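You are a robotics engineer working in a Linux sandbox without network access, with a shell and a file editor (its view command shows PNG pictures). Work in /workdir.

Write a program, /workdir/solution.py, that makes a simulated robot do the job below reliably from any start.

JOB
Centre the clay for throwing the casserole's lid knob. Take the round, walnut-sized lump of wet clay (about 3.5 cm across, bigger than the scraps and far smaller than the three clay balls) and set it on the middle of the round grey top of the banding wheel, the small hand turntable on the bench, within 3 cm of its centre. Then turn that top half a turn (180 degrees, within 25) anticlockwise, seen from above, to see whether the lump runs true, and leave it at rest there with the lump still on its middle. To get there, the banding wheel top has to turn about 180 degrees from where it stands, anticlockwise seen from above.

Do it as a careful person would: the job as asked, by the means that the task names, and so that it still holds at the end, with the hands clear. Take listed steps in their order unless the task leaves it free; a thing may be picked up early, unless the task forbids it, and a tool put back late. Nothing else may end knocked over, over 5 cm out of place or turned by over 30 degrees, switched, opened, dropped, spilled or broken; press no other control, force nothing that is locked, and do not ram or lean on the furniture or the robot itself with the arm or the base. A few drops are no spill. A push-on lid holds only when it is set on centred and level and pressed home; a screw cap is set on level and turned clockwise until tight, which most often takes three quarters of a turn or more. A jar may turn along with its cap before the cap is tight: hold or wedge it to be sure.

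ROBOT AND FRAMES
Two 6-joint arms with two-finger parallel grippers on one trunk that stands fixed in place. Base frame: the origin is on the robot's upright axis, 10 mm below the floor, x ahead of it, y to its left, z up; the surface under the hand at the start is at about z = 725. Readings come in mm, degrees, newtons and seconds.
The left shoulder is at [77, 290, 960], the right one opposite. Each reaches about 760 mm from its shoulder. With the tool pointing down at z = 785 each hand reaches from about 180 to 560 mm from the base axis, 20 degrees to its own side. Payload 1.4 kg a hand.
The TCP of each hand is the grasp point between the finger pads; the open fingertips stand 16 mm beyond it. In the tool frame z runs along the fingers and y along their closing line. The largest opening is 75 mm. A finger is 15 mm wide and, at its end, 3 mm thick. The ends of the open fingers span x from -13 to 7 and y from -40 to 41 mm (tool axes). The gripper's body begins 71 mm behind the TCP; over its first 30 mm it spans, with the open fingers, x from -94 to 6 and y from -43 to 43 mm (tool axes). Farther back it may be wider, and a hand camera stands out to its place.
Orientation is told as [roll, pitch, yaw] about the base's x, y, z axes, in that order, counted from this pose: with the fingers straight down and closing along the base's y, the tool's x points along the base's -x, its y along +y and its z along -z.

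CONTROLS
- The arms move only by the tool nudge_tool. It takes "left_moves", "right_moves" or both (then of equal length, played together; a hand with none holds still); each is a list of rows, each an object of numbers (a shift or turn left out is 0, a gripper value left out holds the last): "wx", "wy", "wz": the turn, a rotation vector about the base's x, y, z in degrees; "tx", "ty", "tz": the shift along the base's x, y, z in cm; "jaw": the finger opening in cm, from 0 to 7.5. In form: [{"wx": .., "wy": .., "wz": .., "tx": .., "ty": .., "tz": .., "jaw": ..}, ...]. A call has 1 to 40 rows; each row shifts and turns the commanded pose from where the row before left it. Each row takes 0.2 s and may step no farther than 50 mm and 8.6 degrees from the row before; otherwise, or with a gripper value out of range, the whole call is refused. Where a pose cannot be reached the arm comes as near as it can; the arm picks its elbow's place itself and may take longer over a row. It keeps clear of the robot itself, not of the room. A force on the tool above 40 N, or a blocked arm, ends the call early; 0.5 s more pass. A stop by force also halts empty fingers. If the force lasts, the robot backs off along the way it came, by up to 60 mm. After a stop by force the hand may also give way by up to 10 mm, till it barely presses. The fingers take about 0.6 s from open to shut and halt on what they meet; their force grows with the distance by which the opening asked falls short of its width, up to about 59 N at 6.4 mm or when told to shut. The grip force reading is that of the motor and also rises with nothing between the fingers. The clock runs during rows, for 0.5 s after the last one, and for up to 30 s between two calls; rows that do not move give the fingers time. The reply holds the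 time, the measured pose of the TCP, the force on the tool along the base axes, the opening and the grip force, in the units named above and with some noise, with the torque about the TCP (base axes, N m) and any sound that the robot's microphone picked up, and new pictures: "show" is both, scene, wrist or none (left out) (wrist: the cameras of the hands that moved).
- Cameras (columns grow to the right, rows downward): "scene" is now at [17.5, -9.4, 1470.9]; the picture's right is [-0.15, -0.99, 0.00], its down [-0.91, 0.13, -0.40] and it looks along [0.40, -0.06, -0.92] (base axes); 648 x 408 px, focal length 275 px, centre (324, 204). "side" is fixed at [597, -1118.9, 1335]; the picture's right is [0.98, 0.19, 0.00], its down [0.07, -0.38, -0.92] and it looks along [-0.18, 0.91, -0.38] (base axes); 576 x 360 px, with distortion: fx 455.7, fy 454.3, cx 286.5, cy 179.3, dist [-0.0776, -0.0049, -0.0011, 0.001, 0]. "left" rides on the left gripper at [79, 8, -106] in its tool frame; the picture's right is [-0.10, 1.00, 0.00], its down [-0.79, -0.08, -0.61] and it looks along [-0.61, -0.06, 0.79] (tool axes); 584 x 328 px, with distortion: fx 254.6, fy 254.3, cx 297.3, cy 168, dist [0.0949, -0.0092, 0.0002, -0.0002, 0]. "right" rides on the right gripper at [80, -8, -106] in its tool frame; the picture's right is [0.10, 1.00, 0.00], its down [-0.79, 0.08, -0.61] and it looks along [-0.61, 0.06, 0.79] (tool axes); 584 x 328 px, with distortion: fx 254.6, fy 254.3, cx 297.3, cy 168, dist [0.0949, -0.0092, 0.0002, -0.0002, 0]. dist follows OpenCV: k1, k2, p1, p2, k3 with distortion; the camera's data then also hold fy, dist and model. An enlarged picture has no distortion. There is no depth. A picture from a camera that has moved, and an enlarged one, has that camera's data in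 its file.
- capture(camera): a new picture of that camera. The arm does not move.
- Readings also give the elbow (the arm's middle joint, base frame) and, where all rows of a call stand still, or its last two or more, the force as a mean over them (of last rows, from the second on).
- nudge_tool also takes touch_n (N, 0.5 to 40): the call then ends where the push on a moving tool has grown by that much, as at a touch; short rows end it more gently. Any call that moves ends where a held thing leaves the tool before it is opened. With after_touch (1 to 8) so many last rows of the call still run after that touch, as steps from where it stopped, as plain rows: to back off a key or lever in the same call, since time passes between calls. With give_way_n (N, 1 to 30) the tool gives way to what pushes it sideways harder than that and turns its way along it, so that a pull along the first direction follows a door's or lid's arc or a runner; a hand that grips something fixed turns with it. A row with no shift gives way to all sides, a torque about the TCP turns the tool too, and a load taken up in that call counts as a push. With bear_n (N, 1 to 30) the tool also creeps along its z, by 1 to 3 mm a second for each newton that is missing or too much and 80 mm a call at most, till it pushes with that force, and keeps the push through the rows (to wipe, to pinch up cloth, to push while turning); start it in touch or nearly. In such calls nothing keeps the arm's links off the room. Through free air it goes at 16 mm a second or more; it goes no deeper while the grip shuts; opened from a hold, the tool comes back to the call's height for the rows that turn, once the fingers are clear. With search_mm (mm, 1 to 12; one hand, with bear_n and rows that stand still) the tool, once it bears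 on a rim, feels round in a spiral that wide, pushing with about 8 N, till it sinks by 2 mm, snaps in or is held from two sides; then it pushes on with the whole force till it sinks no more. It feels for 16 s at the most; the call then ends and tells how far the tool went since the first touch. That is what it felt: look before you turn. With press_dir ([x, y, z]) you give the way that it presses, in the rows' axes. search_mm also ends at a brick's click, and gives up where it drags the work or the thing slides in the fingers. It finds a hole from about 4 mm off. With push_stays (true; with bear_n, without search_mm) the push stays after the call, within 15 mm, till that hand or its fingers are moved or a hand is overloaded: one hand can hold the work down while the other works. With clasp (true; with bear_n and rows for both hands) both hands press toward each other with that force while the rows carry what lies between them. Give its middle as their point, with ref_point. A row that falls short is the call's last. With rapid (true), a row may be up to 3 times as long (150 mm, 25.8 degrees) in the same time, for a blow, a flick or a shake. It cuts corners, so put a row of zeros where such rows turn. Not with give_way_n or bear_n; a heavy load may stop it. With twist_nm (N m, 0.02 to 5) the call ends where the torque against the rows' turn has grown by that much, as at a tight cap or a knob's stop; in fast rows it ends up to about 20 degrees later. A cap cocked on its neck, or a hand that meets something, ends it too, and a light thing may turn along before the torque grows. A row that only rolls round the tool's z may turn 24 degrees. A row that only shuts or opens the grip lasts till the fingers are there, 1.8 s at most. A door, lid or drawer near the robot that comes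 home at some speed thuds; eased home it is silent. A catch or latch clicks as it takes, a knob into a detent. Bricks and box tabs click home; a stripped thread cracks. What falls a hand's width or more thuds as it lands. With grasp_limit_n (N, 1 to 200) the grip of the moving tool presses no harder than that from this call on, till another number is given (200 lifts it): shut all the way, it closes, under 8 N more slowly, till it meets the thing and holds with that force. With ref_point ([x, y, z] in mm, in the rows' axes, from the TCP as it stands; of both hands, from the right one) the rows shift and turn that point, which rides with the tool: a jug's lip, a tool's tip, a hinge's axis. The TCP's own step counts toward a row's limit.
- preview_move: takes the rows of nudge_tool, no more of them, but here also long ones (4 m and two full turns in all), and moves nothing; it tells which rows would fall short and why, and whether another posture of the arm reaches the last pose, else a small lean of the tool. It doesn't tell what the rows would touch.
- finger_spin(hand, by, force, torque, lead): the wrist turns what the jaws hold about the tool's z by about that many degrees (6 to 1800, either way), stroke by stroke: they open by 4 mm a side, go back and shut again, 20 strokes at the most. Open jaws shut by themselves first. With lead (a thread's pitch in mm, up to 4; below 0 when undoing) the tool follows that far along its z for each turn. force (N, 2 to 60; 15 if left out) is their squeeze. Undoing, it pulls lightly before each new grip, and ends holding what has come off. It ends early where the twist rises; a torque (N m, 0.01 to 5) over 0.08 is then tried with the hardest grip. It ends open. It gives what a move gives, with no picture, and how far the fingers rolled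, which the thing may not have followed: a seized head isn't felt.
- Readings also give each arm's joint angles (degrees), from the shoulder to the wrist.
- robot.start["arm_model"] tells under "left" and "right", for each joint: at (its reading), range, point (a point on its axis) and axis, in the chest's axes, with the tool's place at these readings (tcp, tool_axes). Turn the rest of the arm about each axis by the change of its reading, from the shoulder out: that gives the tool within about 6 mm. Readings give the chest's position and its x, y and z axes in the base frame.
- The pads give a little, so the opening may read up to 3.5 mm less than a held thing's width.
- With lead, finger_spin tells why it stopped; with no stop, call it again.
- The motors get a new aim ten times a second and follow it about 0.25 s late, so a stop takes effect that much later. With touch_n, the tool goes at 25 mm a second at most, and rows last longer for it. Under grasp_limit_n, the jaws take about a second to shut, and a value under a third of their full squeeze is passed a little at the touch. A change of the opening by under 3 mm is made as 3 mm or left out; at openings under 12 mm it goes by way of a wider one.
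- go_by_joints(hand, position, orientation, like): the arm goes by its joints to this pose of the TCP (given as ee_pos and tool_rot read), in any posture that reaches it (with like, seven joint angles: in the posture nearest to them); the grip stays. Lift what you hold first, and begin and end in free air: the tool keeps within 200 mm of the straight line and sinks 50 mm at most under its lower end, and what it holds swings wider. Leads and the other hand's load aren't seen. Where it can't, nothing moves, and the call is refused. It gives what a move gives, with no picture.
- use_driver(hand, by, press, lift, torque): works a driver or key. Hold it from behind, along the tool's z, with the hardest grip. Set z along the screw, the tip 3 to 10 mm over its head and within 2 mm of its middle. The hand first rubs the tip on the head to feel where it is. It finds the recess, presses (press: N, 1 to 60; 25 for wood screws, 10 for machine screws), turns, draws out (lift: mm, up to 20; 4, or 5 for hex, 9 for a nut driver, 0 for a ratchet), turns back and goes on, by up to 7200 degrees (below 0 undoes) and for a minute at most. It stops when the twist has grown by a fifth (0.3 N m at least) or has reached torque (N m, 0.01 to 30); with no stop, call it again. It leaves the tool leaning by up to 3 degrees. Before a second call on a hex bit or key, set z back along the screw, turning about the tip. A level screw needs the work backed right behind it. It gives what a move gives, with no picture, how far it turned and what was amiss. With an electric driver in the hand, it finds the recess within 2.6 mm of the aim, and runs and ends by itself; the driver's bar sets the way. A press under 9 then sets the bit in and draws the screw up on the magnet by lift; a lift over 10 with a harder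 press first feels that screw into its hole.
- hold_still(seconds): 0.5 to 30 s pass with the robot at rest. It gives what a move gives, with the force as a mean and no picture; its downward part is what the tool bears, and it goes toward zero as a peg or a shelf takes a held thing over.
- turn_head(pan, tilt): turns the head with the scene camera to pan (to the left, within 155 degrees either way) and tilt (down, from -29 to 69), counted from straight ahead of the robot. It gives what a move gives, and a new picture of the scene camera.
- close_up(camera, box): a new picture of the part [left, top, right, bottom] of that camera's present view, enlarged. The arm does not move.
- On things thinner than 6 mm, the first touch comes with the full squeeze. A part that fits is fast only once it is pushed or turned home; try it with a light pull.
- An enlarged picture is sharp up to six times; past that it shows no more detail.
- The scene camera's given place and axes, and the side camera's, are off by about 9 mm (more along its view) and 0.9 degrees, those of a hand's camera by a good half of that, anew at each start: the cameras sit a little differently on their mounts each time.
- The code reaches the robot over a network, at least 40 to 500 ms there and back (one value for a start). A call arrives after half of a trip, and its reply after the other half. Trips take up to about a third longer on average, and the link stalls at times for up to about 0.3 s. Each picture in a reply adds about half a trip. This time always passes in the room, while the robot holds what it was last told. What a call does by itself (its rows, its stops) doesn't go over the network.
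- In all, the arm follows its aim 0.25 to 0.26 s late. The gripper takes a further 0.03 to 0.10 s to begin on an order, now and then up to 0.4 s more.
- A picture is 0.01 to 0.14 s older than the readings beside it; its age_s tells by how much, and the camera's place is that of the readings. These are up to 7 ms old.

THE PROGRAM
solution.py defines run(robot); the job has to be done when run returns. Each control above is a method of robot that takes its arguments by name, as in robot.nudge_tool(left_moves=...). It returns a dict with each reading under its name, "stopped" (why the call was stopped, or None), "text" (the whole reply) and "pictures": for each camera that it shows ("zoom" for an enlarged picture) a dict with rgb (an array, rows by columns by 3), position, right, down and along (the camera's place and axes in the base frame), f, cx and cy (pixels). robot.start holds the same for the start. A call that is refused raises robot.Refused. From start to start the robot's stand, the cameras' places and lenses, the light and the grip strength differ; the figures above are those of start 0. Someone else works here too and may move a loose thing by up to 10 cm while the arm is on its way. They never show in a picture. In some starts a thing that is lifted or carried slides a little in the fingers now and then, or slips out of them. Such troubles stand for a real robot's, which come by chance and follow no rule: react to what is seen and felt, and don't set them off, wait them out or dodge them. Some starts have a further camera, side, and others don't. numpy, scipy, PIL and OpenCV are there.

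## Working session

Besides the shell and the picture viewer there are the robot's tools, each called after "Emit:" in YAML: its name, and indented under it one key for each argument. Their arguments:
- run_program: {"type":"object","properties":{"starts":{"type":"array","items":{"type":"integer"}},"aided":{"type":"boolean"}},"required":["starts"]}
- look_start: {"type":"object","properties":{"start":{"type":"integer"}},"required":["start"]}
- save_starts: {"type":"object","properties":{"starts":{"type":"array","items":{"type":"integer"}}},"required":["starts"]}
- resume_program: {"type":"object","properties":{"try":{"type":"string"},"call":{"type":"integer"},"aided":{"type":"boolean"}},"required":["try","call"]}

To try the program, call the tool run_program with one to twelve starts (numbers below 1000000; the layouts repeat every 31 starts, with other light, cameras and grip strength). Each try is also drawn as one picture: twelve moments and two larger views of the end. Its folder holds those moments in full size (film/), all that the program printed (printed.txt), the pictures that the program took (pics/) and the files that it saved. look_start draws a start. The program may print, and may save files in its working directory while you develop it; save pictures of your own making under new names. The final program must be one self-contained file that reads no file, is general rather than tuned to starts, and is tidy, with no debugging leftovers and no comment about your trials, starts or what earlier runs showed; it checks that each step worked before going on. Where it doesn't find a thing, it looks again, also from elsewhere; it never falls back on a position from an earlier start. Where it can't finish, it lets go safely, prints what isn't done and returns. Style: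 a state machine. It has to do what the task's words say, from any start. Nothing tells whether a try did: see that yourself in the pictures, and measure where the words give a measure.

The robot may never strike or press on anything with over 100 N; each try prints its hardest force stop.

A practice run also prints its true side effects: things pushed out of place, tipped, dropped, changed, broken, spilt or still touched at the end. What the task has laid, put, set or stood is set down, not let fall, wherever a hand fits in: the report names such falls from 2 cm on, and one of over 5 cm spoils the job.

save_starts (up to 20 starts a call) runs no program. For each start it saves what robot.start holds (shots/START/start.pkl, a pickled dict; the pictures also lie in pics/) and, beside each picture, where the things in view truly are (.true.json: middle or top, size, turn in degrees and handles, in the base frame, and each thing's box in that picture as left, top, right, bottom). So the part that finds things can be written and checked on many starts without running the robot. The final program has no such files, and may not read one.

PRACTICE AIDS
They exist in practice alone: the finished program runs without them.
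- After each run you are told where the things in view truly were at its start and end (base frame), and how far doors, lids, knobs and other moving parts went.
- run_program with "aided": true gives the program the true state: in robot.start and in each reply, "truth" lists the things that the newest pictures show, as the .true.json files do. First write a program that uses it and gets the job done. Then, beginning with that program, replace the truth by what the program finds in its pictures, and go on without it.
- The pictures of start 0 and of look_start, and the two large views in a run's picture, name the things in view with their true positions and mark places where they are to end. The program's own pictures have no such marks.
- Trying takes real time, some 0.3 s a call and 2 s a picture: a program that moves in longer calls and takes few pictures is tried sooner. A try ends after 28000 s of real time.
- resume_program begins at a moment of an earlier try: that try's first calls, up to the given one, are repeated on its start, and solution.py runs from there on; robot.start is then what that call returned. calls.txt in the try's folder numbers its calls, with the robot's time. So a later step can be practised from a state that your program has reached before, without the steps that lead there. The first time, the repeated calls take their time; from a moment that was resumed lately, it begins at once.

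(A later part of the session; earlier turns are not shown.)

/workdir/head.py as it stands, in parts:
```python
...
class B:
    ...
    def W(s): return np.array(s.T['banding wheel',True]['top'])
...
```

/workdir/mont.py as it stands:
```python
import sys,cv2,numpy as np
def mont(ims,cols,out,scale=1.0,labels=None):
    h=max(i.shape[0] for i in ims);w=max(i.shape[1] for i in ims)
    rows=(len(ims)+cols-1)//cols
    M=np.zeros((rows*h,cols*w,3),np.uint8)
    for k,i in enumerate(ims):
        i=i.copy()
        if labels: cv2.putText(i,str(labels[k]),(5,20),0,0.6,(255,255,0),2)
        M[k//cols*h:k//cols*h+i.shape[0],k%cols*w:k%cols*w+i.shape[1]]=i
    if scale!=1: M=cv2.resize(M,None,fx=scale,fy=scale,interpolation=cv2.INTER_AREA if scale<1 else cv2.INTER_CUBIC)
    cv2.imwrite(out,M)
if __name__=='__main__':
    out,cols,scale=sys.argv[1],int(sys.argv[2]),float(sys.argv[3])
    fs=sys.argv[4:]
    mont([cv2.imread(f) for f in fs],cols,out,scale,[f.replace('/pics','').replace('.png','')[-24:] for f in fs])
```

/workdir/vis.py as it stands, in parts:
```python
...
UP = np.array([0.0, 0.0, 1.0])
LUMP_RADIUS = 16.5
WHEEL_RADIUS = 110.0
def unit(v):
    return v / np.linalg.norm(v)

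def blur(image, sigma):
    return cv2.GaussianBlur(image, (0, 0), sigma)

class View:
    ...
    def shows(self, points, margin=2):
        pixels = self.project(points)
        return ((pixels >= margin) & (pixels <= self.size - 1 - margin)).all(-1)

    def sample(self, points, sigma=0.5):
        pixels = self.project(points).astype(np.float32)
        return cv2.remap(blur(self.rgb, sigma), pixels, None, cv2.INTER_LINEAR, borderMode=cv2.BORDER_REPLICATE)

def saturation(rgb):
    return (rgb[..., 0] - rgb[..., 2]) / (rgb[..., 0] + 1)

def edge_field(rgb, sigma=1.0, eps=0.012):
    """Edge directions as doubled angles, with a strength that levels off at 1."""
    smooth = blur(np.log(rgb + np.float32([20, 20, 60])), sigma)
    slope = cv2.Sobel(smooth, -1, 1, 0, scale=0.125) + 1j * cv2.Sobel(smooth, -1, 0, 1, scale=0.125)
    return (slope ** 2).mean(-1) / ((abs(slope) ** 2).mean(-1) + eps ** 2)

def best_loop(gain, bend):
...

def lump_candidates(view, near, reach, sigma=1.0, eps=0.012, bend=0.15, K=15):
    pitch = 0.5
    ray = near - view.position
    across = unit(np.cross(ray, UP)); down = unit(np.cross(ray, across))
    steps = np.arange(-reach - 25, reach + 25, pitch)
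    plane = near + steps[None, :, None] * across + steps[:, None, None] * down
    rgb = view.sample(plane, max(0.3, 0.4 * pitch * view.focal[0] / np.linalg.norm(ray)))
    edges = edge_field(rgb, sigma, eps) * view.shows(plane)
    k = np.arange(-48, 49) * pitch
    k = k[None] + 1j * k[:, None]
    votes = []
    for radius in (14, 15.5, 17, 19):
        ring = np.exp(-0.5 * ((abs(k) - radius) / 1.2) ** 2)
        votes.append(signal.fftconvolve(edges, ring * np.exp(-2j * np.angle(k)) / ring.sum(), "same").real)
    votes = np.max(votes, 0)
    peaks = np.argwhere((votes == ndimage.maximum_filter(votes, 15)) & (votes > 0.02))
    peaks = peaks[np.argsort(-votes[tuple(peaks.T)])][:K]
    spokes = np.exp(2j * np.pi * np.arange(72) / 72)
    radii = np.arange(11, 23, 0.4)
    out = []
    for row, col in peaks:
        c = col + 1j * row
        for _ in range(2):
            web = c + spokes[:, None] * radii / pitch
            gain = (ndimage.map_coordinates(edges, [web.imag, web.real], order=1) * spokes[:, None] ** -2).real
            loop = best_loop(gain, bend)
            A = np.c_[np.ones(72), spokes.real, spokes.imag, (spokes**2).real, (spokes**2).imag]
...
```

View /workdir/v/a.png

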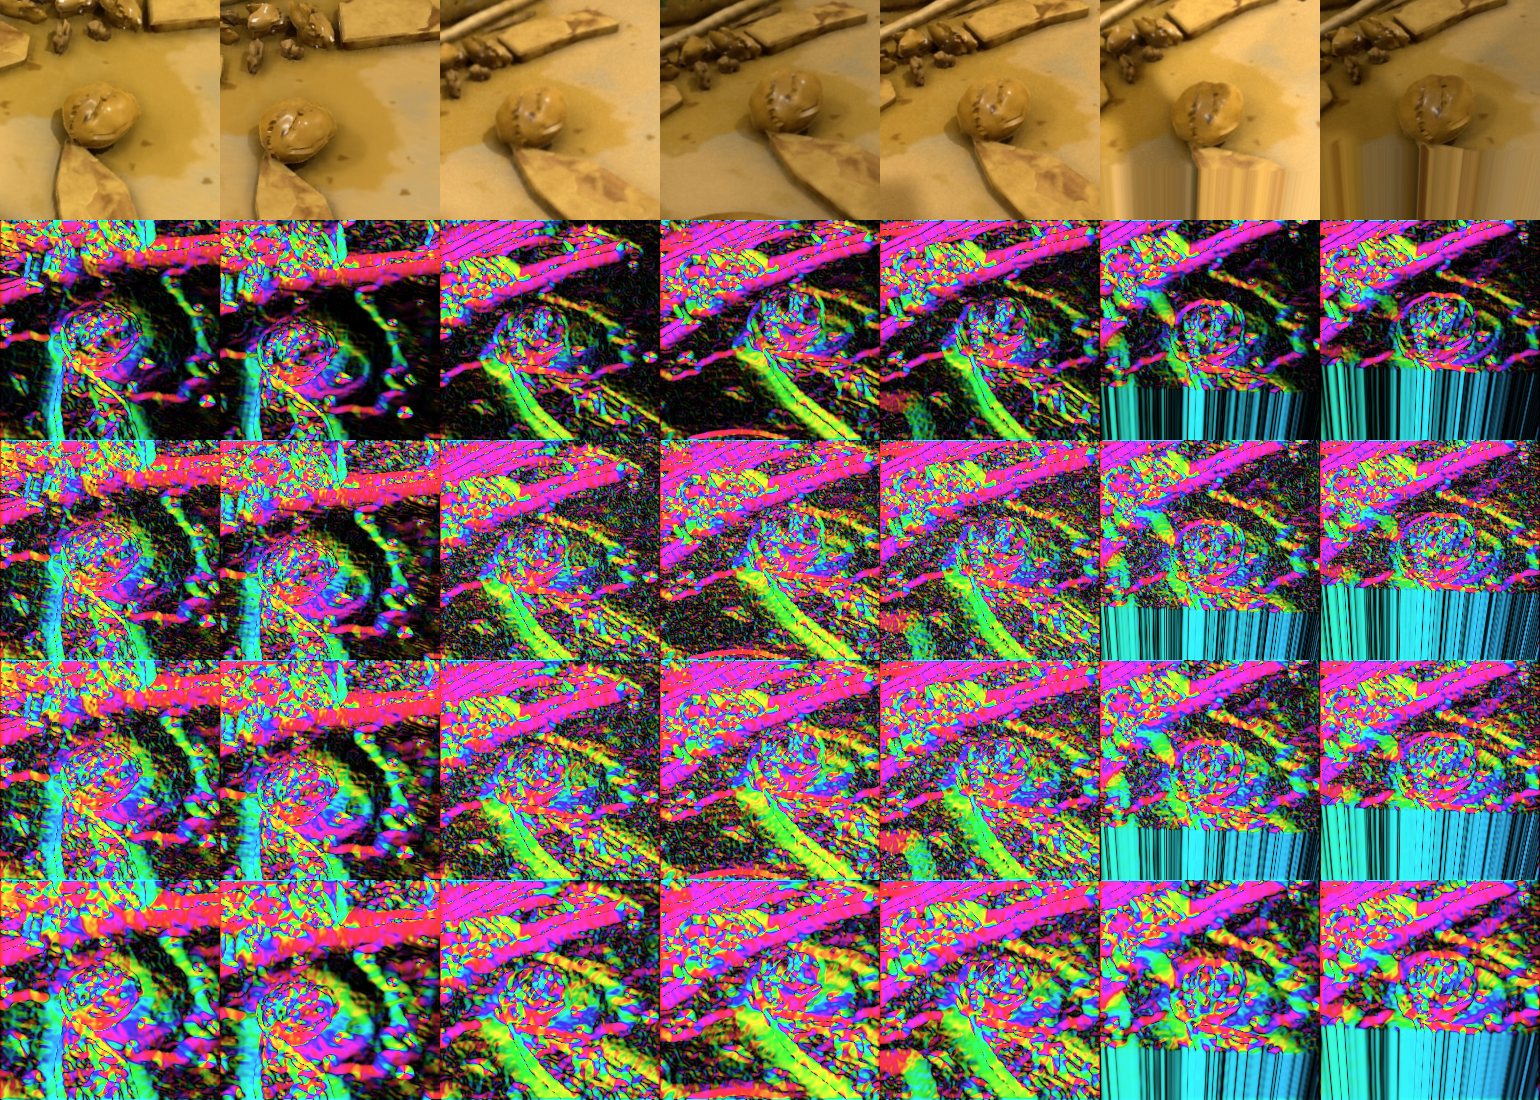

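```bash
cd /workdir && python3 - <<'E'
s=open('vis.py').read()
s=s[:s.index('def lump_candidates')]+'''
def patch(view, near, half, pitch):
    ray = near - view.position
    across = unit(np.cross(ray, UP)); down = unit(np.cross(ray, across))
    steps = np.arange(-half, half + pitch / 2, pitch)
    plane = near + steps[None, :, None] * across + steps[:, None, None] * down
    return plane, view.sample(plane, max(0.3, 0.4 * pitch * view.focal[0] / np.linalg.norm(ray)))

def at_height(view, p, z):
    ray = p - view.position
    return view.position + ray * (z - view.position[2]) / min(ray[2], -1e-3)

def round_spots(view, near, reach, K):
    plane, rgb = patch(view, near, reach + 25, 1.0)
    edges = edge_field(rgb, 0.7, 0.008) * view.shows(plane)
    k = np.arange(-30, 31)
    k = k[None] + 1j * k[:, None]
    ring = np.exp(-0.5 * ((abs(k) - 18.5) / 3) ** 2)
    votes = signal.fftconvolve(edges, ring * np.exp(-2j * np.angle(k)) / ring.sum(), "same").real
    votes *= blur(saturation(rgb), 6) > 0.55
    peaks = np.argwhere((votes == ndimage.maximum_filter(votes, 13)) & (votes > 0.05))
    peaks = peaks[np.argsort(-votes[tuple(peaks.T)])][:K]
    return [(at_height(view, plane[r, c], near[2]), votes[r, c]) for r, c in peaks]

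def rate(view, spot, sigma=0.8, eps=0.006, bend=0.2):
    pitch = 0.5
    plane, rgb = patch(view, spot, 36, pitch)
    edges = edge_field(rgb, sigma, eps) * view.shows(plane)
    spokes = np.exp(2j * np.pi * np.arange(72) / 72)
    radii = np.arange(14, 23, 0.4)
    c = 72 + 72j
    for _ in range(2):
        web = c + spokes[:, None] * radii / pitch
        gain = (ndimage.map_coordinates(edges, [web.imag, web.real], order=1) * spokes[:, None] ** -2).real
        loop = best_loop(gain, bend)
        A = np.c_[np.ones(72), spokes.real, spokes.imag, (spokes**2).real, (spokes**2).imag]
        fit = np.linalg.lstsq(A, radii[loop], rcond=None)[0]
        c0 = c
        c = c + (fit[1] + 1j * fit[2]) / pitch
    g = gain[np.arange(72), loop]
    k = np.arange(145); k = (k[None] + 1j * k[:, None] - c) * pitch; rr = abs(k) / fit[0]
    inner = rr < 0.85; outer = (rr > 1.15) & (rr < 1.5)
    lg = np.log(rgb + np.float32([20, 20, 60])); fine = abs(blur(lg[..., 1], 0.8) - blur(lg[..., 1], 2.5))
    sat = saturation(blur(rgb, 0.8))
    sect = np.sort(gain.reshape(12, -1).mean(1))
    return dict(point=plane[int(round(c.imag)), int(round(c.real))], radius=fit[0], edge=g.mean(), low=np.sort(g.reshape(18, 4).mean(1))[:6].mean(),
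                rough=(radii[loop] - A @ fit).std(), oval=np.hypot(*fit[3:]), halo=gain.mean(), hlow=sect[:4].mean(),
                sat=np.median(sat[inner]), dsat=np.median(sat[inner]) - np.median(sat[outer]), glint=np.median(sat[inner]) - np.percentile(sat[rr<.7], 0.5),
                iqr=np.subtract(*np.percentile(sat[inner], [80, 20])), ti=np.log(fine[inner].mean()), to=np.log(np.median(fine[outer]) + .002),
                sd=np.subtract(*np.percentile(lg[..., 0][inner], [85, 15])), hue=np.median((rgb[..., 1] / (rgb[..., 0] + 1))[inner]), vis=view.shows(plane[rr < 1.1]).mean(),
                outline=c0 + spokes * radii[loop] / pitch, rgb=rgb.astype(np.uint8))
'''
open('vis.py','w').write(s)
E
cat > t5.py <<'E'
from vis import *
import pickle
D=pickle.load(open('v/D.pkl','rb'));rows=[]
for x in D:
    if x['tag'] not in('tile','sL6','wL0','wL1','wL2','sW1'): continue
    v=View(x['pic']);L=x['L']
    if x['tag']=='tile':
        d=np.r_[(v.size/2-v.centre)/v.focal,1]@v.axes;near=at_height(v,v.position+d,733);reach=230
    else: near=L;reach=70
    ok=v.shows(L+20*np.r_[np.eye(3),-np.eye(3)]*(1.8 if x['tag']=='tile' else 1.1)).all()
    C=[]
    for k,(p,vo) in enumerate(round_spots(v,near,reach,12 if reach>100 else 6)):
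        c=rate(v,p);c['vote']=vo;c['k']=k;c['d']=np.linalg.norm(np.cross(unit(c['point']-v.position),L-v.position));C.append(c)
    rows.append((x['run'],x['i'],x['tag'],ok,C))
pickle.dump(rows,open('v/c.pkl','wb'))
E
time python3 t5.py; cat > t6.py <<'E'
import pickle,numpy as np,cv2
from mont import mont
from scipy.optimize import minimize
rows=pickle.load(open('v/c.pkl','rb'))
F='radius vote edge low rough oval halo hlow sat dsat glint iqr ti to sd hue k'.split()
np.set_printoptions(precision=2,suppress=True,linewidth=200)
P=[];N=[]
for run,i,tag,ok,C in rows:
    for c in C: c['id']=f'{run[9:]} {i} {tag}';c['tag']=tag
    t=[c for c in C if c['d']<35]
    t=max(t,key=lambda c:c['halo']+c['hlow']+c['edge']) if t else None
    if ok and t is None: print('miss',run,i,tag)
    if t is not None and ok and t['vis']>.97: P.append(t)
    N+=[c for c in C if c is not t and c['vis']>.9 and (t is None or np.linalg.norm(c['point']-t['point'])>10)]
print(F,len(P),len(N))
X=lambda S:np.array([[c[k] for k in F] for c in S])
print(np.percentile(X(P),[0,2,10,50,90,98,100],axis=0));print(np.percentile(X(N),[1,10,50,90,99,100],axis=0))
A=np.r_[X(P),X(N)][:,:-1];y=np.r_[np.ones(len(P)),-np.ones(len(N))];m,s=A.mean(0),A.std(0);Z=(A-m)/s
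w=minimize(lambda w:np.logaddexp(0,-y*(Z@w[1:]+w[0])).sum()+.5*(w[1:]**2).sum(),np.zeros(len(F))).x
print({k:round(v,1) for k,v in zip(F,w[1:].tolist())});sc=Z@w[1:]+w[0]
print(np.sort(sc[y>0])[:14],np.sort(sc[y<0])[-14:])
S=P+N;idx=list(np.argsort(sc[:len(P)])[:24])+list(len(P)+np.argsort(-sc[len(P):])[:24]);ims=[]
for i in idx:
    im=S[i]['rgb'][...,::-1].copy()
    for o in S[i]['outline'][::2]: cv2.circle(im,(int(o.real),int(o.imag)),0,(255,0,0))
    cv2.putText(im,S[i]['id']+' %.1f'%sc[i],(1,10),0,.38,(255,255,255));ims.append(im)
mont(ims,12,'v/a.png')
E
python3 t6.py
```

```text
miss 005_start12 63 wL0
miss 005_start12 65 wL1
miss 005_start12 67 wL2
['radius', 'vote', 'edge', 'low', 'rough', 'oval', 'halo', 'hlow', 'sat', 'dsat', 'glint', 'iqr', 'ti', 'to', 'sd', 'hue', 'k'] 201 1395
[[14.67  0.18  0.44  0.04  0.11  0.02  0.13 -0.18  0.48 -0.17  0.08  0.03 -3.94 -5.16  0.12  0.54  0.  ]
 [15.1   0.21  0.53  0.18  0.14  0.12  0.15 -0.08  0.72  0.02  0.17  0.05 -3.73 -5.14  0.19  0.55  0.  ]
 [16.32  0.26  0.61  0.3   0.21  0.17  0.22  0.01  0.75  0.04  0.25  0.06 -3.51 -5.02  0.24  0.62  0.  ]
 [18.64  0.41  0.76  0.59  0.35  0.56  0.33  0.13  0.8   0.19  0.35  0.11 -3.26 -4.7   0.37  0.68  0.  ]
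 [20.48  0.62  0.87  0.76  0.52  1.12  0.51  0.34  0.89  0.36  0.51  0.15 -3.02 -4.11  0.52  0.72  1.  ]
 [21.16  0.7   0.89  0.8   0.58  1.3   0.61  0.44  0.91  0.41  0.68  0.19 -2.8  -3.82  0.64  0.73  4.  ]
 [22.01  0.72  0.91  0.83  0.61  1.49  0.64  0.47  0.92  0.43  0.75  0.42 -2.74 -3.53  0.98  0.82  5.  ]]
[[14.44  0.06  0.2  -0.15  0.15  0.07 -0.01 -0.3   0.53 -0.17  0.01  0.01 -5.73 -5.3   0.02  0.45  0.  ]
 [15.72  0.17  0.34 -0.03  0.23  0.19  0.08 -0.18  0.56 -0.06  0.02  0.02 -5.33 -5.02  0.05  0.67  1.  ]
 [18.07  0.25  0.45  0.1   0.33  0.51  0.18 -0.07  0.68  0.02  0.08  0.06 -4.36 -4.55  0.17  0.74  4.  ]
 [20.95  0.32  0.56  0.23  0.47  0.94  0.25  0.01  0.81  0.11  0.27  0.17 -3.01 -3.51  0.68  0.8  10.  ]
 [22.2   0.42  0.61  0.36  0.62  1.42  0.3   0.12  0.87  0.2   0.44  0.37 -2.53 -3.2   1.28  0.85 11.  ]
 [22.76  0.46  0.66  0.43  1.06  1.74  0.33  0.16  0.89  0.37  0.66  0.43 -2.16 -2.85  1.66  1.   11.  ]]
{'radius': 0.1, 'vote': 0.2, 'edge': 1.4, 'low': 0.1, 'rough': 0.3, 'oval': 0.1, 'halo': -0.1, 'hlow': 1.9, 'sat': 1.3, 'dsat': 0.3, 'glint': 1.1, 'iqr': 0.7, 'ti': 1.9, 'to': -1.2, 'sd': -1.3, 'hue': 0.3}
[-8.72 -3.55 -2.98 -2.02 -1.6  -1.49 -1.2  -1.07 -0.67 -0.44 -0.24 -0.16  0.68  0.68] [-1.11 -1.08 -1.05 -0.94 -0.89 -0.85 -0.8  -0.76 -0.63 -0.34 -0.29 -0.19  0.2   0.22]
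real	0m44.852s
user	0m41.704s
sys	0m2.932s
```

View /workdir/v/a.png

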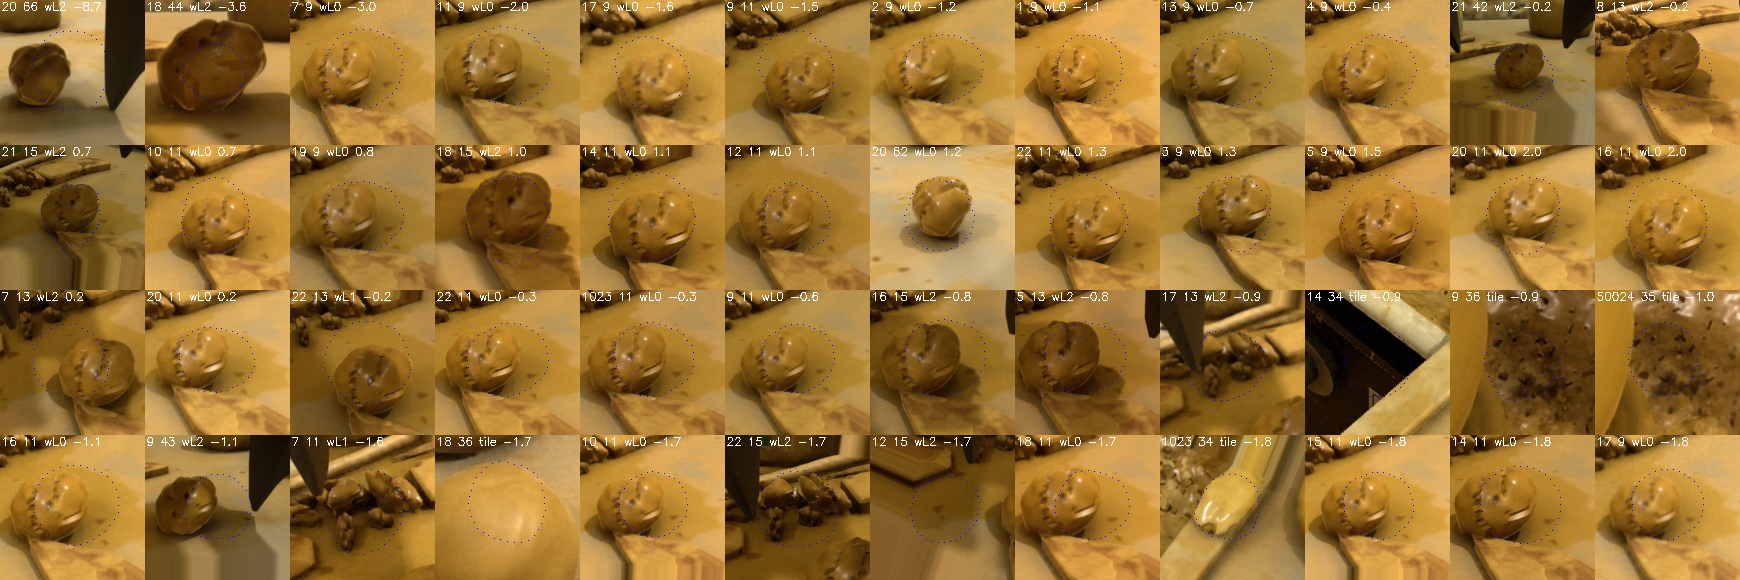

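```bash
cd /workdir && python3 - <<'E'
s=open('vis.py').read()
s=s.replace('def edge_field(rgb, sigma=1.0, eps=0.012):','def edge_field(rgb, sigma=1.0, eps=0.012, soft=None):')
s=s.replace("    slope = cv2.Sobel(smooth","    if soft: smooth = smooth - blur(smooth, soft)\n    slope = cv2.Sobel(smooth")
s=s.replace("at_height(view, plane[r, c], near[2])","at_height(view, plane[r, c], near[2]) if reach>100 else plane[r, c]")
s=s.replace("edges = edge_field(rgb, sigma, eps) * view.shows(plane)\n    spokes","soft = edge_field(rgb, sigma, eps) * view.shows(plane)\n    edges = edge_field(rgb, sigma, eps, SOFT) * view.shows(plane)\n    spokes")
s=s.replace("""    c = 72 + 72j
    for _ in range(2):""","""    k = np.arange(-48, 49) * pitch
    k = k[None] + 1j * k[:, None]
    votes = []
    for radius in (15.5, 17, 18.5, 20):
        ring = np.exp(-0.5 * ((abs(k) - radius) / 1.2) ** 2)
        votes.append(signal.fftconvolve(edges, ring * np.exp(-2j * np.angle(k)) / ring.sum(), "valid").real)
    disc = (abs(k) < 17) * 1.0; around = (abs(k) > 20) * (abs(k) < 24) * 1.0
    votes = np.max(votes, 0) + 0.5 * signal.fftconvolve(abs(edges), disc / disc.sum() - around / around.sum(), "valid")
    row, col = np.unravel_index(votes.argmax(), votes.shape)
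    c = col + 48 + 1j * (row + 48)
    for _ in range(2):""")
s=s.replace("    sect = np.sort","    gain = (ndimage.map_coordinates(soft, [web.imag, web.real], order=1) * spokes[:, None] ** -2).real\n    sect = np.sort")
s=s.replace("radius=fit[0], edge","v2=votes.max(), radius=fit[0], edge").replace("bend=0.2","bend=0.3").replace("LUMP_RADIUS = 16.5","LUMP_RADIUS = 17.5\nSOFT=3")
open('vis.py','w').write(s)
E
sed -i "s/radius vote edge/radius v2 edge/; s/c\['halo'\]+c\['hlow'\]+c\['edge'\]/c['v2']+c['edge']/" t6.py; python3 t5.py; python3 t6.py
```

```text
miss 005_start12 63 wL0
miss 005_start12 65 wL1
miss 005_start12 67 wL2
['radius', 'v2', 'edge', 'low', 'rough', 'oval', 'halo', 'hlow', 'sat', 'dsat', 'glint', 'iqr', 'ti', 'to', 'sd', 'hue', 'k'] 201 1409
[[15.22  0.4   0.56  0.28  0.12  0.02  0.09 -0.16  0.71  0.01  0.09  0.04 -3.83 -5.13  0.15  0.55  0.  ]
 [15.59  0.42  0.61  0.35  0.16  0.08  0.2  -0.09  0.74  0.02  0.17  0.05 -3.77 -5.04  0.18  0.56  0.  ]
 [16.01  0.47  0.65  0.41  0.19  0.21  0.23  0.04  0.76  0.03  0.26  0.06 -3.53 -4.9   0.22  0.62  0.  ]
 [17.06  0.58  0.75  0.58  0.28  0.56  0.31  0.12  0.8   0.16  0.35  0.11 -3.27 -4.55  0.31  0.68  0.  ]
 [18.22  0.73  0.83  0.7   0.39  0.98  0.51  0.34  0.88  0.36  0.5   0.15 -3.08 -4.02  0.46  0.72  2.  ]
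 [18.94  0.79  0.85  0.75  0.43  1.21  0.6   0.45  0.91  0.41  0.69  0.17 -2.95 -3.61  0.52  0.72  4.  ]
 [19.61  0.79  0.87  0.77  0.49  1.5   0.62  0.48  0.92  0.43  0.74  0.23 -2.9  -3.29  0.71  0.73  5.  ]]
[[14.34  0.06  0.11 -0.16  0.07  0.03 -0.03 -0.35  0.51 -0.16  0.01  0.01 -5.59 -5.34  0.03  0.45  0.  ]
 [14.78  0.11  0.22 -0.05  0.15  0.12  0.03 -0.22  0.56 -0.05  0.02  0.02 -5.18 -5.07  0.05  0.67  1.  ]
 [15.94  0.21  0.36  0.05  0.25  0.32  0.13 -0.09  0.68  0.02  0.08  0.07 -4.21 -4.58  0.19  0.74  4.  ]
 [19.06  0.34  0.51  0.19  0.38  0.66  0.23 -0.    0.81  0.09  0.28  0.17 -2.87 -3.58  0.71  0.79 10.  ]
 [21.56  0.43  0.59  0.31  0.51  0.98  0.28  0.06  0.87  0.22  0.5   0.33 -2.27 -3.13  1.25  0.85 11.  ]
 [22.58  0.51  0.62  0.41  0.64  1.24  0.31  0.2   0.89  0.31  0.95  0.43 -2.01 -2.82  2.37  1.03 11.  ]]
{'radius': -0.2, 'v2': 1.4, 'edge': 1.5, 'low': 1.7, 'rough': -0.1, 'oval': 0.3, 'halo': 0.4, 'hlow': 1.4, 'sat': 1.2, 'dsat': 0.0, 'glint': 0.7, 'iqr': 0.2, 'ti': 0.5, 'to': -0.8, 'sd': -0.7, 'hue': 0.1}
[0.34 1.45 1.85 2.28 2.56 2.62 2.67 2.74 2.81 2.87 2.87 2.88 3.16 3.25] [-3.72 -3.45 -3.32 -3.2  -3.07 -2.9  -2.79 -2.62 -2.51 -2.32 -2.32 -2.29 -2.12 -2.1 ]
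```

View /workdir/v/a.png

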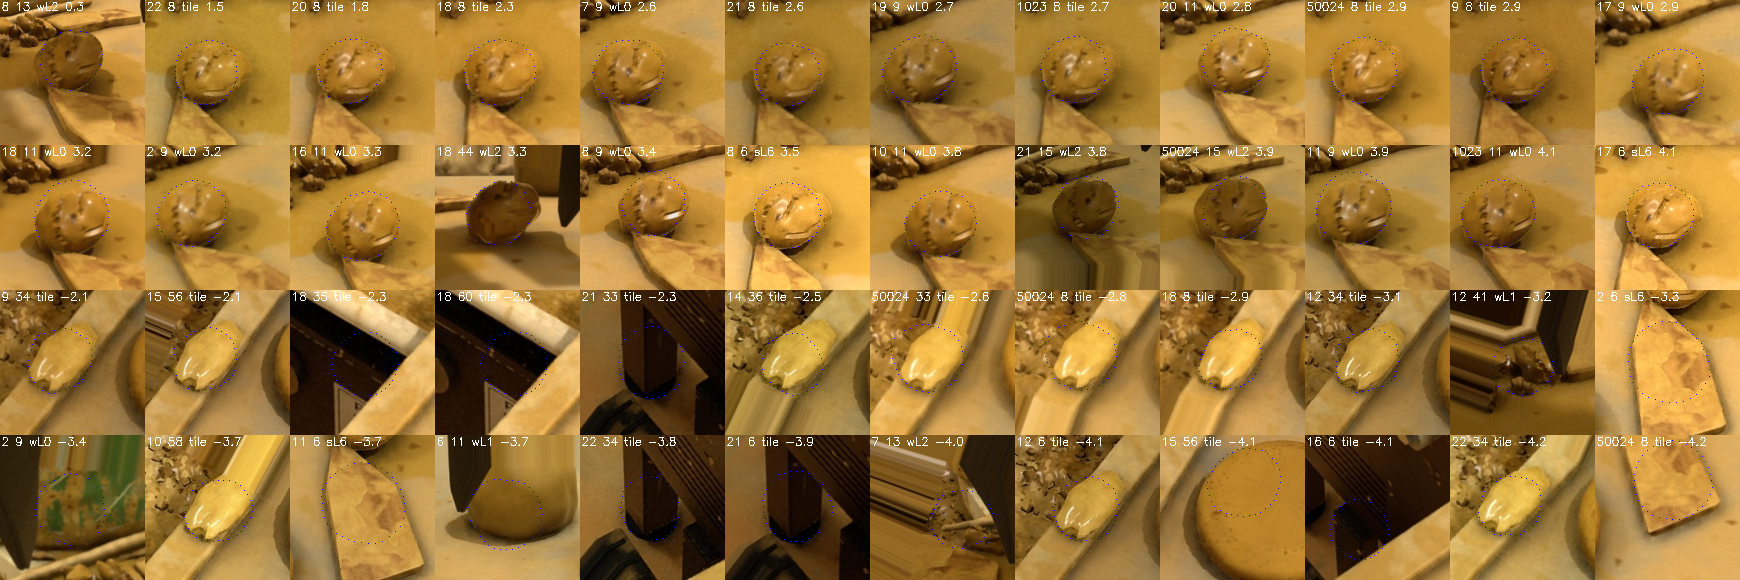

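```bash
cd /workdir && cp vis.py vis_old.py && cat > vis.py <<'E'
"""Set the small clay lump on the middle of the banding wheel, then turn the wheel half a turn.

The head camera finds the things and checks the results, the hand cameras guide the last
centimetres, and heights are felt. Lengths are in mm and angles in degrees, in the base frame.
"""
from collections import Counter, namedtuple

import cv2
import numpy as np
from scipy import ndimage, signal
from scipy.optimize import least_squares
from scipy.spatial.transform import Rotation

UP = np.array([0.0, 0.0, 1.0])
SPOKES = np.exp(2j * np.pi * np.arange(72) / 72)

# The things.
BENCH_ABOUT = 725.0         # only where the search for the wheel begins
WHEEL_RADIUS = 110.0
WHEEL_HEIGHT = 81.0
LUMP_RADIUS = 17.0
LUMP_MIDDLE = 14.0          # height of its middle over what it lies on

# What counts as seen.
LUMP_SCORE = 1.55
RIM_SCORE = 0.55
STREAK_MATCH = 0.35

Lump = namedtuple("Lump", "score centre radius")
Wheel = namedtuple("Wheel", "score centre slope")


# ---------------------------------------------------------------------------- pictures

def unit(vector):
    return vector / np.linalg.norm(vector)


def blur(image, sigma):
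    return cv2.GaussianBlur(image, (0, 0), sigma)


def saturation(rgb):
    return (rgb[..., 0] - rgb[..., 2]) / (rgb[..., 0] + 1)


def log_colour(rgb):
    return np.log(rgb + np.float32([20, 20, 60]))


def grid(half, pitch):
    """A square of places round zero, as complex numbers: column + i row."""
    steps = np.arange(-half, half + pitch / 2, pitch)
    return steps[None, :] + 1j * steps[:, None]


def look_up(image, places):
    return ndimage.map_coordinates(image, [places.imag, places.real], order=1, mode="nearest")


class View:
    """A picture with the geometry of its camera. Pixels are complex: column + i row."""

    def __init__(self, picture):
        self.rgb = np.asarray(picture["rgb"], np.float32)
        self.height, self.width = self.rgb.shape[:2]
        self.position = np.asarray(picture["position"], float)
        self.axes = np.array([picture["right"], picture["down"], picture["along"]], float)
        self.f, self.fy = picture["f"], picture.get("fy", picture["f"])
        self.centre = complex(picture["cx"], picture["cy"])
        self.k1, self.k2 = picture.get("dist", (0.0, 0.0))[:2]

    def project(self, points):
        x, y, z = np.moveaxis((points - self.position) @ self.axes.T, -1, 0)
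        x, y = x / np.maximum(z, 1.0), y / np.maximum(z, 1.0)
        r2 = np.minimum(x * x + y * y, 4.0)
        return self.centre + (self.f * x + 1j * self.fy * y) * (1 + self.k1 * r2 + self.k2 * r2 ** 2)

    def holds(self, pixels, margin=2):
        return ((pixels.real >= margin) & (pixels.real < self.width - margin)
                & (pixels.imag >= margin) & (pixels.imag < self.height - margin))

    def pixels_per_mm(self, point):
        return self.f / np.linalg.norm(point - self.position)

    def at_height(self, point, z):
        """Where the line of sight through the point comes to this height."""
        ray = point - self.position
        return self.position + ray * (z - self.position[2]) / ray[2]

    def sample(self, points, pitch):
        """The colours at an array of points that lie pitch apart, and which are in view."""
        pixels = self.project(points)
        sigma = max(0.3, 0.4 * pitch * self.pixels_per_mm(points.mean((0, 1))))
        rgb = cv2.remap(blur(self.rgb, sigma), np.float32(pixels.real), np.float32(pixels.imag),
                        cv2.INTER_LINEAR, borderMode=cv2.BORDER_REPLICATE)
        return rgb, self.holds(pixels)

    def facing(self, point, places):
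        """Places round a point, laid out in the plane that faces the camera."""
        ray = point - self.position
        across = unit(np.cross(ray, UP))
        places = np.asarray(places)[..., None]
        return point + places.real * across + places.imag * unit(np.cross(ray, across))


def edge_field(image, faint):
    """Edge normals as doubled angles; their strength levels off at 1 above the faint slope."""
    slope = (cv2.Sobel(image, -1, 1, 0) + 1j * cv2.Sobel(image, -1, 0, 1)) / 8
    return (slope ** 2).mean(-1) / ((abs(slope) ** 2).mean(-1) + faint ** 2)


def ring_votes(edges, places, radius, width, mode):
    """For each place, how well the edges round it follow a circle of this radius."""
    ring = np.exp(-0.5 * ((abs(places) - radius) / width) ** 2)
    return signal.fftconvolve(edges, ring * np.exp(-2j * np.angle(places)) / ring.sum(), mode).real


def best_loop(gain, bend_cost):
    """The smooth path once round a table of spokes by radii that gathers the most gain."""
    count = len(gain)
    total, steps = np.zeros(gain.shape[1]), []
    for row in np.vstack([gain, gain]):
        padded = np.pad(total, 1, constant_values=-np.inf)
        options = np.stack([padded[:-2] - bend_cost, total, padded[2:] - bend_cost])
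        steps.append(options.argmax(0) - 1)
        total = options.max(0) + row
    path = [total.argmax()]
    for step in steps[:0:-1]:
        path.append(path[-1] + step[path[-1]])
    return np.roll(path[::-1][count // 2:count // 2 + count], count // 2)


# ---------------------------------------------------------------------------- seeing the lump

def weakest_third(values, sectors):
    return np.sort(values.reshape(sectors, -1).mean(1))[:sectors // 3].mean()


def rate_lump(view, spot):
    """Trace a walnut-sized outline near the spot and rate it as a round lump of wet clay."""
    pitch, half = 0.5, 36
    places = grid(half, pitch)
    rgb, seen = view.sample(view.facing(spot, places), pitch)
    smooth = blur(log_colour(rgb), 0.8)
    shading = edge_field(smooth, 0.006) * seen
    edges = edge_field(smooth - blur(smooth, 3), 0.006) * seen

    kernel = grid(24, pitch)
    disc, around = abs(kernel) < 17, (abs(kernel) > 20) & (abs(kernel) < 24)
    votes = np.max([ring_votes(edges, kernel, r, 1.2, "valid") for r in (15.5, 17, 18.5, 20)], 0)
    votes += 0.5 * signal.fftconvolve(abs(edges), disc / disc.sum() - around / around.sum(), "valid")
    centre = grid(half - 24, pitch).flat[votes.argmax()]

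    radii = np.arange(14, 23, 0.4)
    for _ in range(2):
        web = (centre + SPOKES[:, None] * radii + half * (1 + 1j)) / pitch
        gain = (look_up(edges, web) * SPOKES[:, None] ** -2).real
        loop = best_loop(gain, 0.3)
        centre += 2 * (radii[loop] * SPOKES).mean()
    radius = radii[loop].mean()
    outline = gain[np.arange(len(SPOKES)), loop]
    halo = (look_up(shading, web) * SPOKES[:, None] ** -2).real
    roundness = (votes.max() + outline.mean()
                 + 0.7 * (weakest_third(outline, 18) + weakest_third(halo, 12)))

    inside = abs(places - centre) < 0.8 * radius
    colour = saturation(blur(rgb, 0.8))[inside]
    glint = min(np.median(colour) - np.percentile(colour, 0.5), 0.2)
    paleness = max(0.73 - np.median(colour), 0)
    jumble = max(np.ptp(np.percentile(smooth[inside, 0], [15, 85])) - 0.5, 0)
    score = (roundness + glint - 3 * paleness - jumble) * seen[inside].mean()
    return Lump(score, view.facing(spot, centre), radius)


def find_lump(view, near, reach, height=None):
    """The best lump within reach of a point, or None. Its range is that of the point,
    or, where a height is given, that at which the line of sight comes to this height."""
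    points = view.facing(near, grid(reach + 25, 1.0))
    rgb, seen = view.sample(points, 1.0)
    edges = edge_field(blur(log_colour(rgb), 0.7), 0.008) * seen
    votes = ring_votes(edges, grid(30, 1.0), LUMP_RADIUS + 1, 2.5, "same")
    votes *= blur(saturation(rgb), 6) > 0.55
    peaks = (votes == ndimage.maximum_filter(votes, 13)) & (votes > 0.05)
    spots = points[peaks][np.argsort(-votes[peaks])][:int(6 + reach / 20)]
    if height is not None:
        spots = [view.at_height(spot, height) for spot in spots]
    best = max((rate_lump(view, spot) for spot in spots), key=lambda lump: lump.score, default=None)
    return best if best and best.score > LUMP_SCORE else None


# ---------------------------------------------------------------------------- seeing the wheel

def on_disc(centre, slope, places):
    """Places (x + i y) on a nearly level disc, as points."""
    rise = places.real * slope[..., 0] + places.imag * slope[..., 1]
    return centre + np.stack(np.broadcast_arrays(places.real, places.imag, rise), -1)


def rim_pixels(view, poses):
    """The rim's pixels and their outward normals, for poses (x, y, z and two slopes)."""
    pixels = view.project(on_disc(poses[..., None, :3], poses[..., None, 3:], WHEEL_RADIUS * SPOKES))
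    along = np.roll(pixels, -1, -1) - np.roll(pixels, 1, -1)
    return pixels, 1j * along / (abs(along) + 1e-9)


def search_wheel(view, near, spread):
    """Narrow a cloud of poses down to the disc that is greyer than all that borders on it."""
    random = np.random.default_rng(0)
    tint = saturation(view.rgb) + 0.25 * log_colour(view.rgb)[..., 0]
    poses = np.r_[near, 0, 0] + spread * random.uniform(-2.5, 2.5, (20000, 5))
    gap = 0.12 * WHEEL_RADIUS * view.pixels_per_mm(near)
    scatter = np.minimum(spread / 2, 8)
    for _ in range(6):
        pixels, normals = rim_pixels(view, poses)
        smooth = blur(tint, gap / 2.5)
        step = look_up(smooth, pixels + gap * normals) - look_up(smooth, pixels - gap * normals)
        seen = view.holds(pixels)
        score = (np.tanh(step / 0.05) * seen).sum(1) / np.maximum(seen.sum(1), len(SPOKES) / 2)
        best = poses[np.argsort(-score)[:40]]
        poses = np.vstack([best, np.repeat(best, 50, 0) + scatter * random.normal(size=(2000, 5))])
        gap, scatter = max(0.7 * gap, 2.5), 0.65 * scatter
    return best[0]


def find_wheel(view, near, spread, tilt):
    """The wheel's top, or None. Spread and tilt tell how far place and level may be off."""
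    spread = np.r_[spread, spread, 12, np.radians([tilt, tilt])]
    pose = search_wheel(view, near, spread)
    smooth = blur(log_colour(view.rgb), 0.8)
    edges = edge_field(smooth, 0.02)
    for band in (7, 4, 2):
        offsets = np.arange(-band, band + 0.1, 0.5)
        pixels, normals = rim_pixels(view, pose)
        seen = view.holds(pixels)
        web = pixels[:, None] + normals[:, None] * offsets
        gain = (look_up(edges, web) * normals[:, None].conj() ** 2).real * seen[:, None]
        loop = np.arange(len(SPOKES)), best_loop(gain, 0.05)
        found = gain[loop] > 0.05

        def misfit(trial):
            gaps = ((rim_pixels(view, trial)[0] - web[loop]) * normals.conj()).real
            return np.r_[gaps[found], (trial - np.r_[near, 0, 0]) / spread]

        pose = least_squares(misfit, pose, x_scale=spread, loss="soft_l1").x
    score = (abs(misfit(pose)[:-5]) < 1.5).sum() / max(seen.sum(), len(SPOKES) / 2)
    return Wheel(score, pose[:3], pose[3:]) if score > RIM_SCORE else None


def streaks(view, wheel):
    """The clay smears on the wheel's top, unrolled: a row a degree, a column a radius."""
    places = np.exp(1j * np.radians(np.arange(360)))[:, None] * np.arange(45, WHEEL_RADIUS - 6)
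    tint = saturation(view.sample(on_disc(wheel.centre, wheel.slope, places), 1.0)[0])
    tint = (ndimage.gaussian_filter(tint, (2, 0.7), mode=("wrap", "nearest"))
            - ndimage.gaussian_filter(tint, (2, 5), mode=("wrap", "nearest")))
    tint -= np.median(tint, 0)
    tint = np.tanh(tint / (3 * np.median(abs(tint)) + 1e-6))
    return tint / np.linalg.norm(tint)


def turn_between(before, after):
    """How far the smears have gone anticlockwise (0 to 359), and how well they match there."""
    spectrum = np.fft.rfft(after, axis=0) * np.fft.rfft(before, axis=0).conj()
    match = np.fft.irfft(spectrum.sum(1))
    return float(match.argmax()), match.max()
E
cat > t7.py <<'E'
import vis
from vis import *
import pickle,time,sys
from mont import mont
vis.RIM_SCORE=-1
np.set_printoptions(precision=2,suppress=True,linewidth=200)
D=pickle.load(open('v/D.pkl','rb'));rng=np.random.default_rng(1);res={};ims=[];ref={};seenhead=set()
for x in D:
    tag=x['tag']
    if tag not in sys.argv[1].split(','): continue
    v=View(x['pic']);W=x['W'];t=time.time()
    if tag=='head':
        if x['run'] in seenhead: continue
        seenhead.add(x['run']);w=find_wheel(v,np.array([480,-50,800.]),180,1)
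    elif tag[0]=='s': w=find_wheel(v,W+rng.normal(0,3,3),15,1)
    else:
        if v.position[2]-W[2]<55: continue
        w=find_wheel(v,W+rng.normal(0,[12,12,7]),20,3.5)
    res.setdefault(tag,[]).append(np.r_[w.score,w.centre-W,np.degrees(w.slope),time.time()-t])
    im=x['pic']['rgb'][...,::-1].copy()
    for o in rim_pixels(v,np.r_[w.centre,w.slope])[0]: cv2.circle(im,(int(o.real),int(o.imag)),2,(255,0,0),-1)
    ims.append((w.score,im,x['run']+tag+' %.2f'%w.score))
    if tag=='sW0': ref[x['run']]=streaks(v,w)
    elif tag[0]=='s':
        s=streaks(v,w);a,m=turn_between(ref[x['run']],s);mm=np.fft.irfft((np.fft.rfft(s,axis=0)*np.fft.rfft(ref[x['run']],axis=0).conj()).sum(1))
        print(f"{(a-x['A']+180)%360-180:.1f}/{m:.2f}/{np.roll(mm,-int(a))[40:-40].max():.2f}",end=' ')
print()
for k,r in res.items(): print(k,len(r),'mean',np.mean(r,0),'sd',np.std(r,0),'\n    min',np.min(r,0),'max',np.max(r,0))
ims.sort(key=lambda t:t[0]);mont([i[1] for i in ims[:12]],4,'v/a.png',.6,[i[2] for i in ims[:12]])
E
python3 t7.py head,sW0,sW1,sW2,lW0,lW1,lW2,rW0
```

```text
0.4/0.99/0.05 0.0/0.97/0.07 -0.3/0.99/0.09 -0.1/0.91/0.08 -0.1/0.95/0.05 0.1/0.93/0.06 0.0/0.97/0.06 0.1/0.94/0.05 -0.1/0.96/0.06 -0.1/0.96/0.04 -0.4/0.96/0.10 -0.5/0.89/0.06 -0.3/0.96/0.05 0.5/0.97/0.06 -0.1/0.97/0.06 -0.2/0.95/0.05 0.4/0.99/0.05 -0.3/0.96/0.07 0.0/0.98/0.06 0.6/0.95/0.05 0.4/0.98/0.05 0.2/0.93/0.08 0.2/0.98/0.05 -0.1/0.98/0.06 
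head 24 mean [  0.94  43.14 -67.6   -6.22   0.3    2.6    0.33] sd [  0.1   76.54 123.23  19.68   1.99   3.48   0.04] 
    min [   0.71  -12.74 -328.98  -74.39   -1.41    0.1     0.26] max [  1.   193.49  17.18  27.84   7.25  10.34   0.42]
sW0 24 mean [ 1.    0.85  2.27 -0.5  -0.19  0.39  0.33] sd [ 0.    9.57  8.07 10.53  0.47  0.44  0.03] 
    min [  0.99 -14.9  -14.64 -23.82  -1.06  -0.32   0.27] max [ 1.   17.02 20.51 17.64  0.78  1.29  0.42]
lW0 24 mean [  0.72  -3.08 -20.82  -2.81   0.64  -2.95   0.32] sd [ 0.1  24.03 29.11 21.92  7.11  4.98  0.03] 
    min [   0.54  -46.36 -116.29  -48.16  -15.79  -11.83    0.26] max [ 0.92 86.63 22.94 35.57 12.93  8.54  0.38]
lW1 24 mean [ 0.78 -7.41 -4.72  2.38  0.34 -3.24  0.32] sd [ 0.15 19.24 13.51 15.69  5.02  5.89  0.03] 
    min [  0.37 -70.23 -30.86 -33.98 -12.33 -16.85   0.28] max [ 0.97  6.71 21.92 47.4   8.66  7.88  0.44]
lW2 24 mean [  0.74  -8.46 -11.35  -3.62   0.63  -4.03   0.33] sd [ 0.15 36.51 19.91 14.84  5.24  6.12  0.03] 
    min [  0.5  -98.56 -71.49 -41.43 -11.61 -18.12   0.28] max [ 0.93 51.46 23.58 22.08 12.45  6.16  0.38]
sW1 12 mean [ 1.    0.33  2.32 -0.15  0.03  0.42  0.33] sd [ 0.   11.49  8.92  9.12  0.51  0.46  0.03] 
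    min [  0.99 -14.78 -14.71 -12.98  -0.8   -0.49   0.3 ] max [ 1.   16.94 20.61 18.13  0.86  1.11  0.39]
rW0 12 mean [ 0.94  1.79  6.57 -2.74 -1.36 -0.85  0.34] sd [0.04 5.14 6.89 4.45 2.18 2.65 0.02] 
    min [ 0.85 -6.18 -8.24 -9.36 -5.2  -6.01  0.31] max [ 0.98 12.13 20.43  4.18  2.42  4.16  0.4 ]
sW2 12 mean [ 1.    0.26  2.32  0.   -0.04  0.43  0.34] sd [ 0.   11.44  8.85  9.33  0.53  0.43  0.03] 
    min [  1.   -14.71 -14.58 -13.25  -0.76  -0.15   0.3 ] max [ 1.   16.42 20.39 18.2   1.02  1.24  0.41]
```

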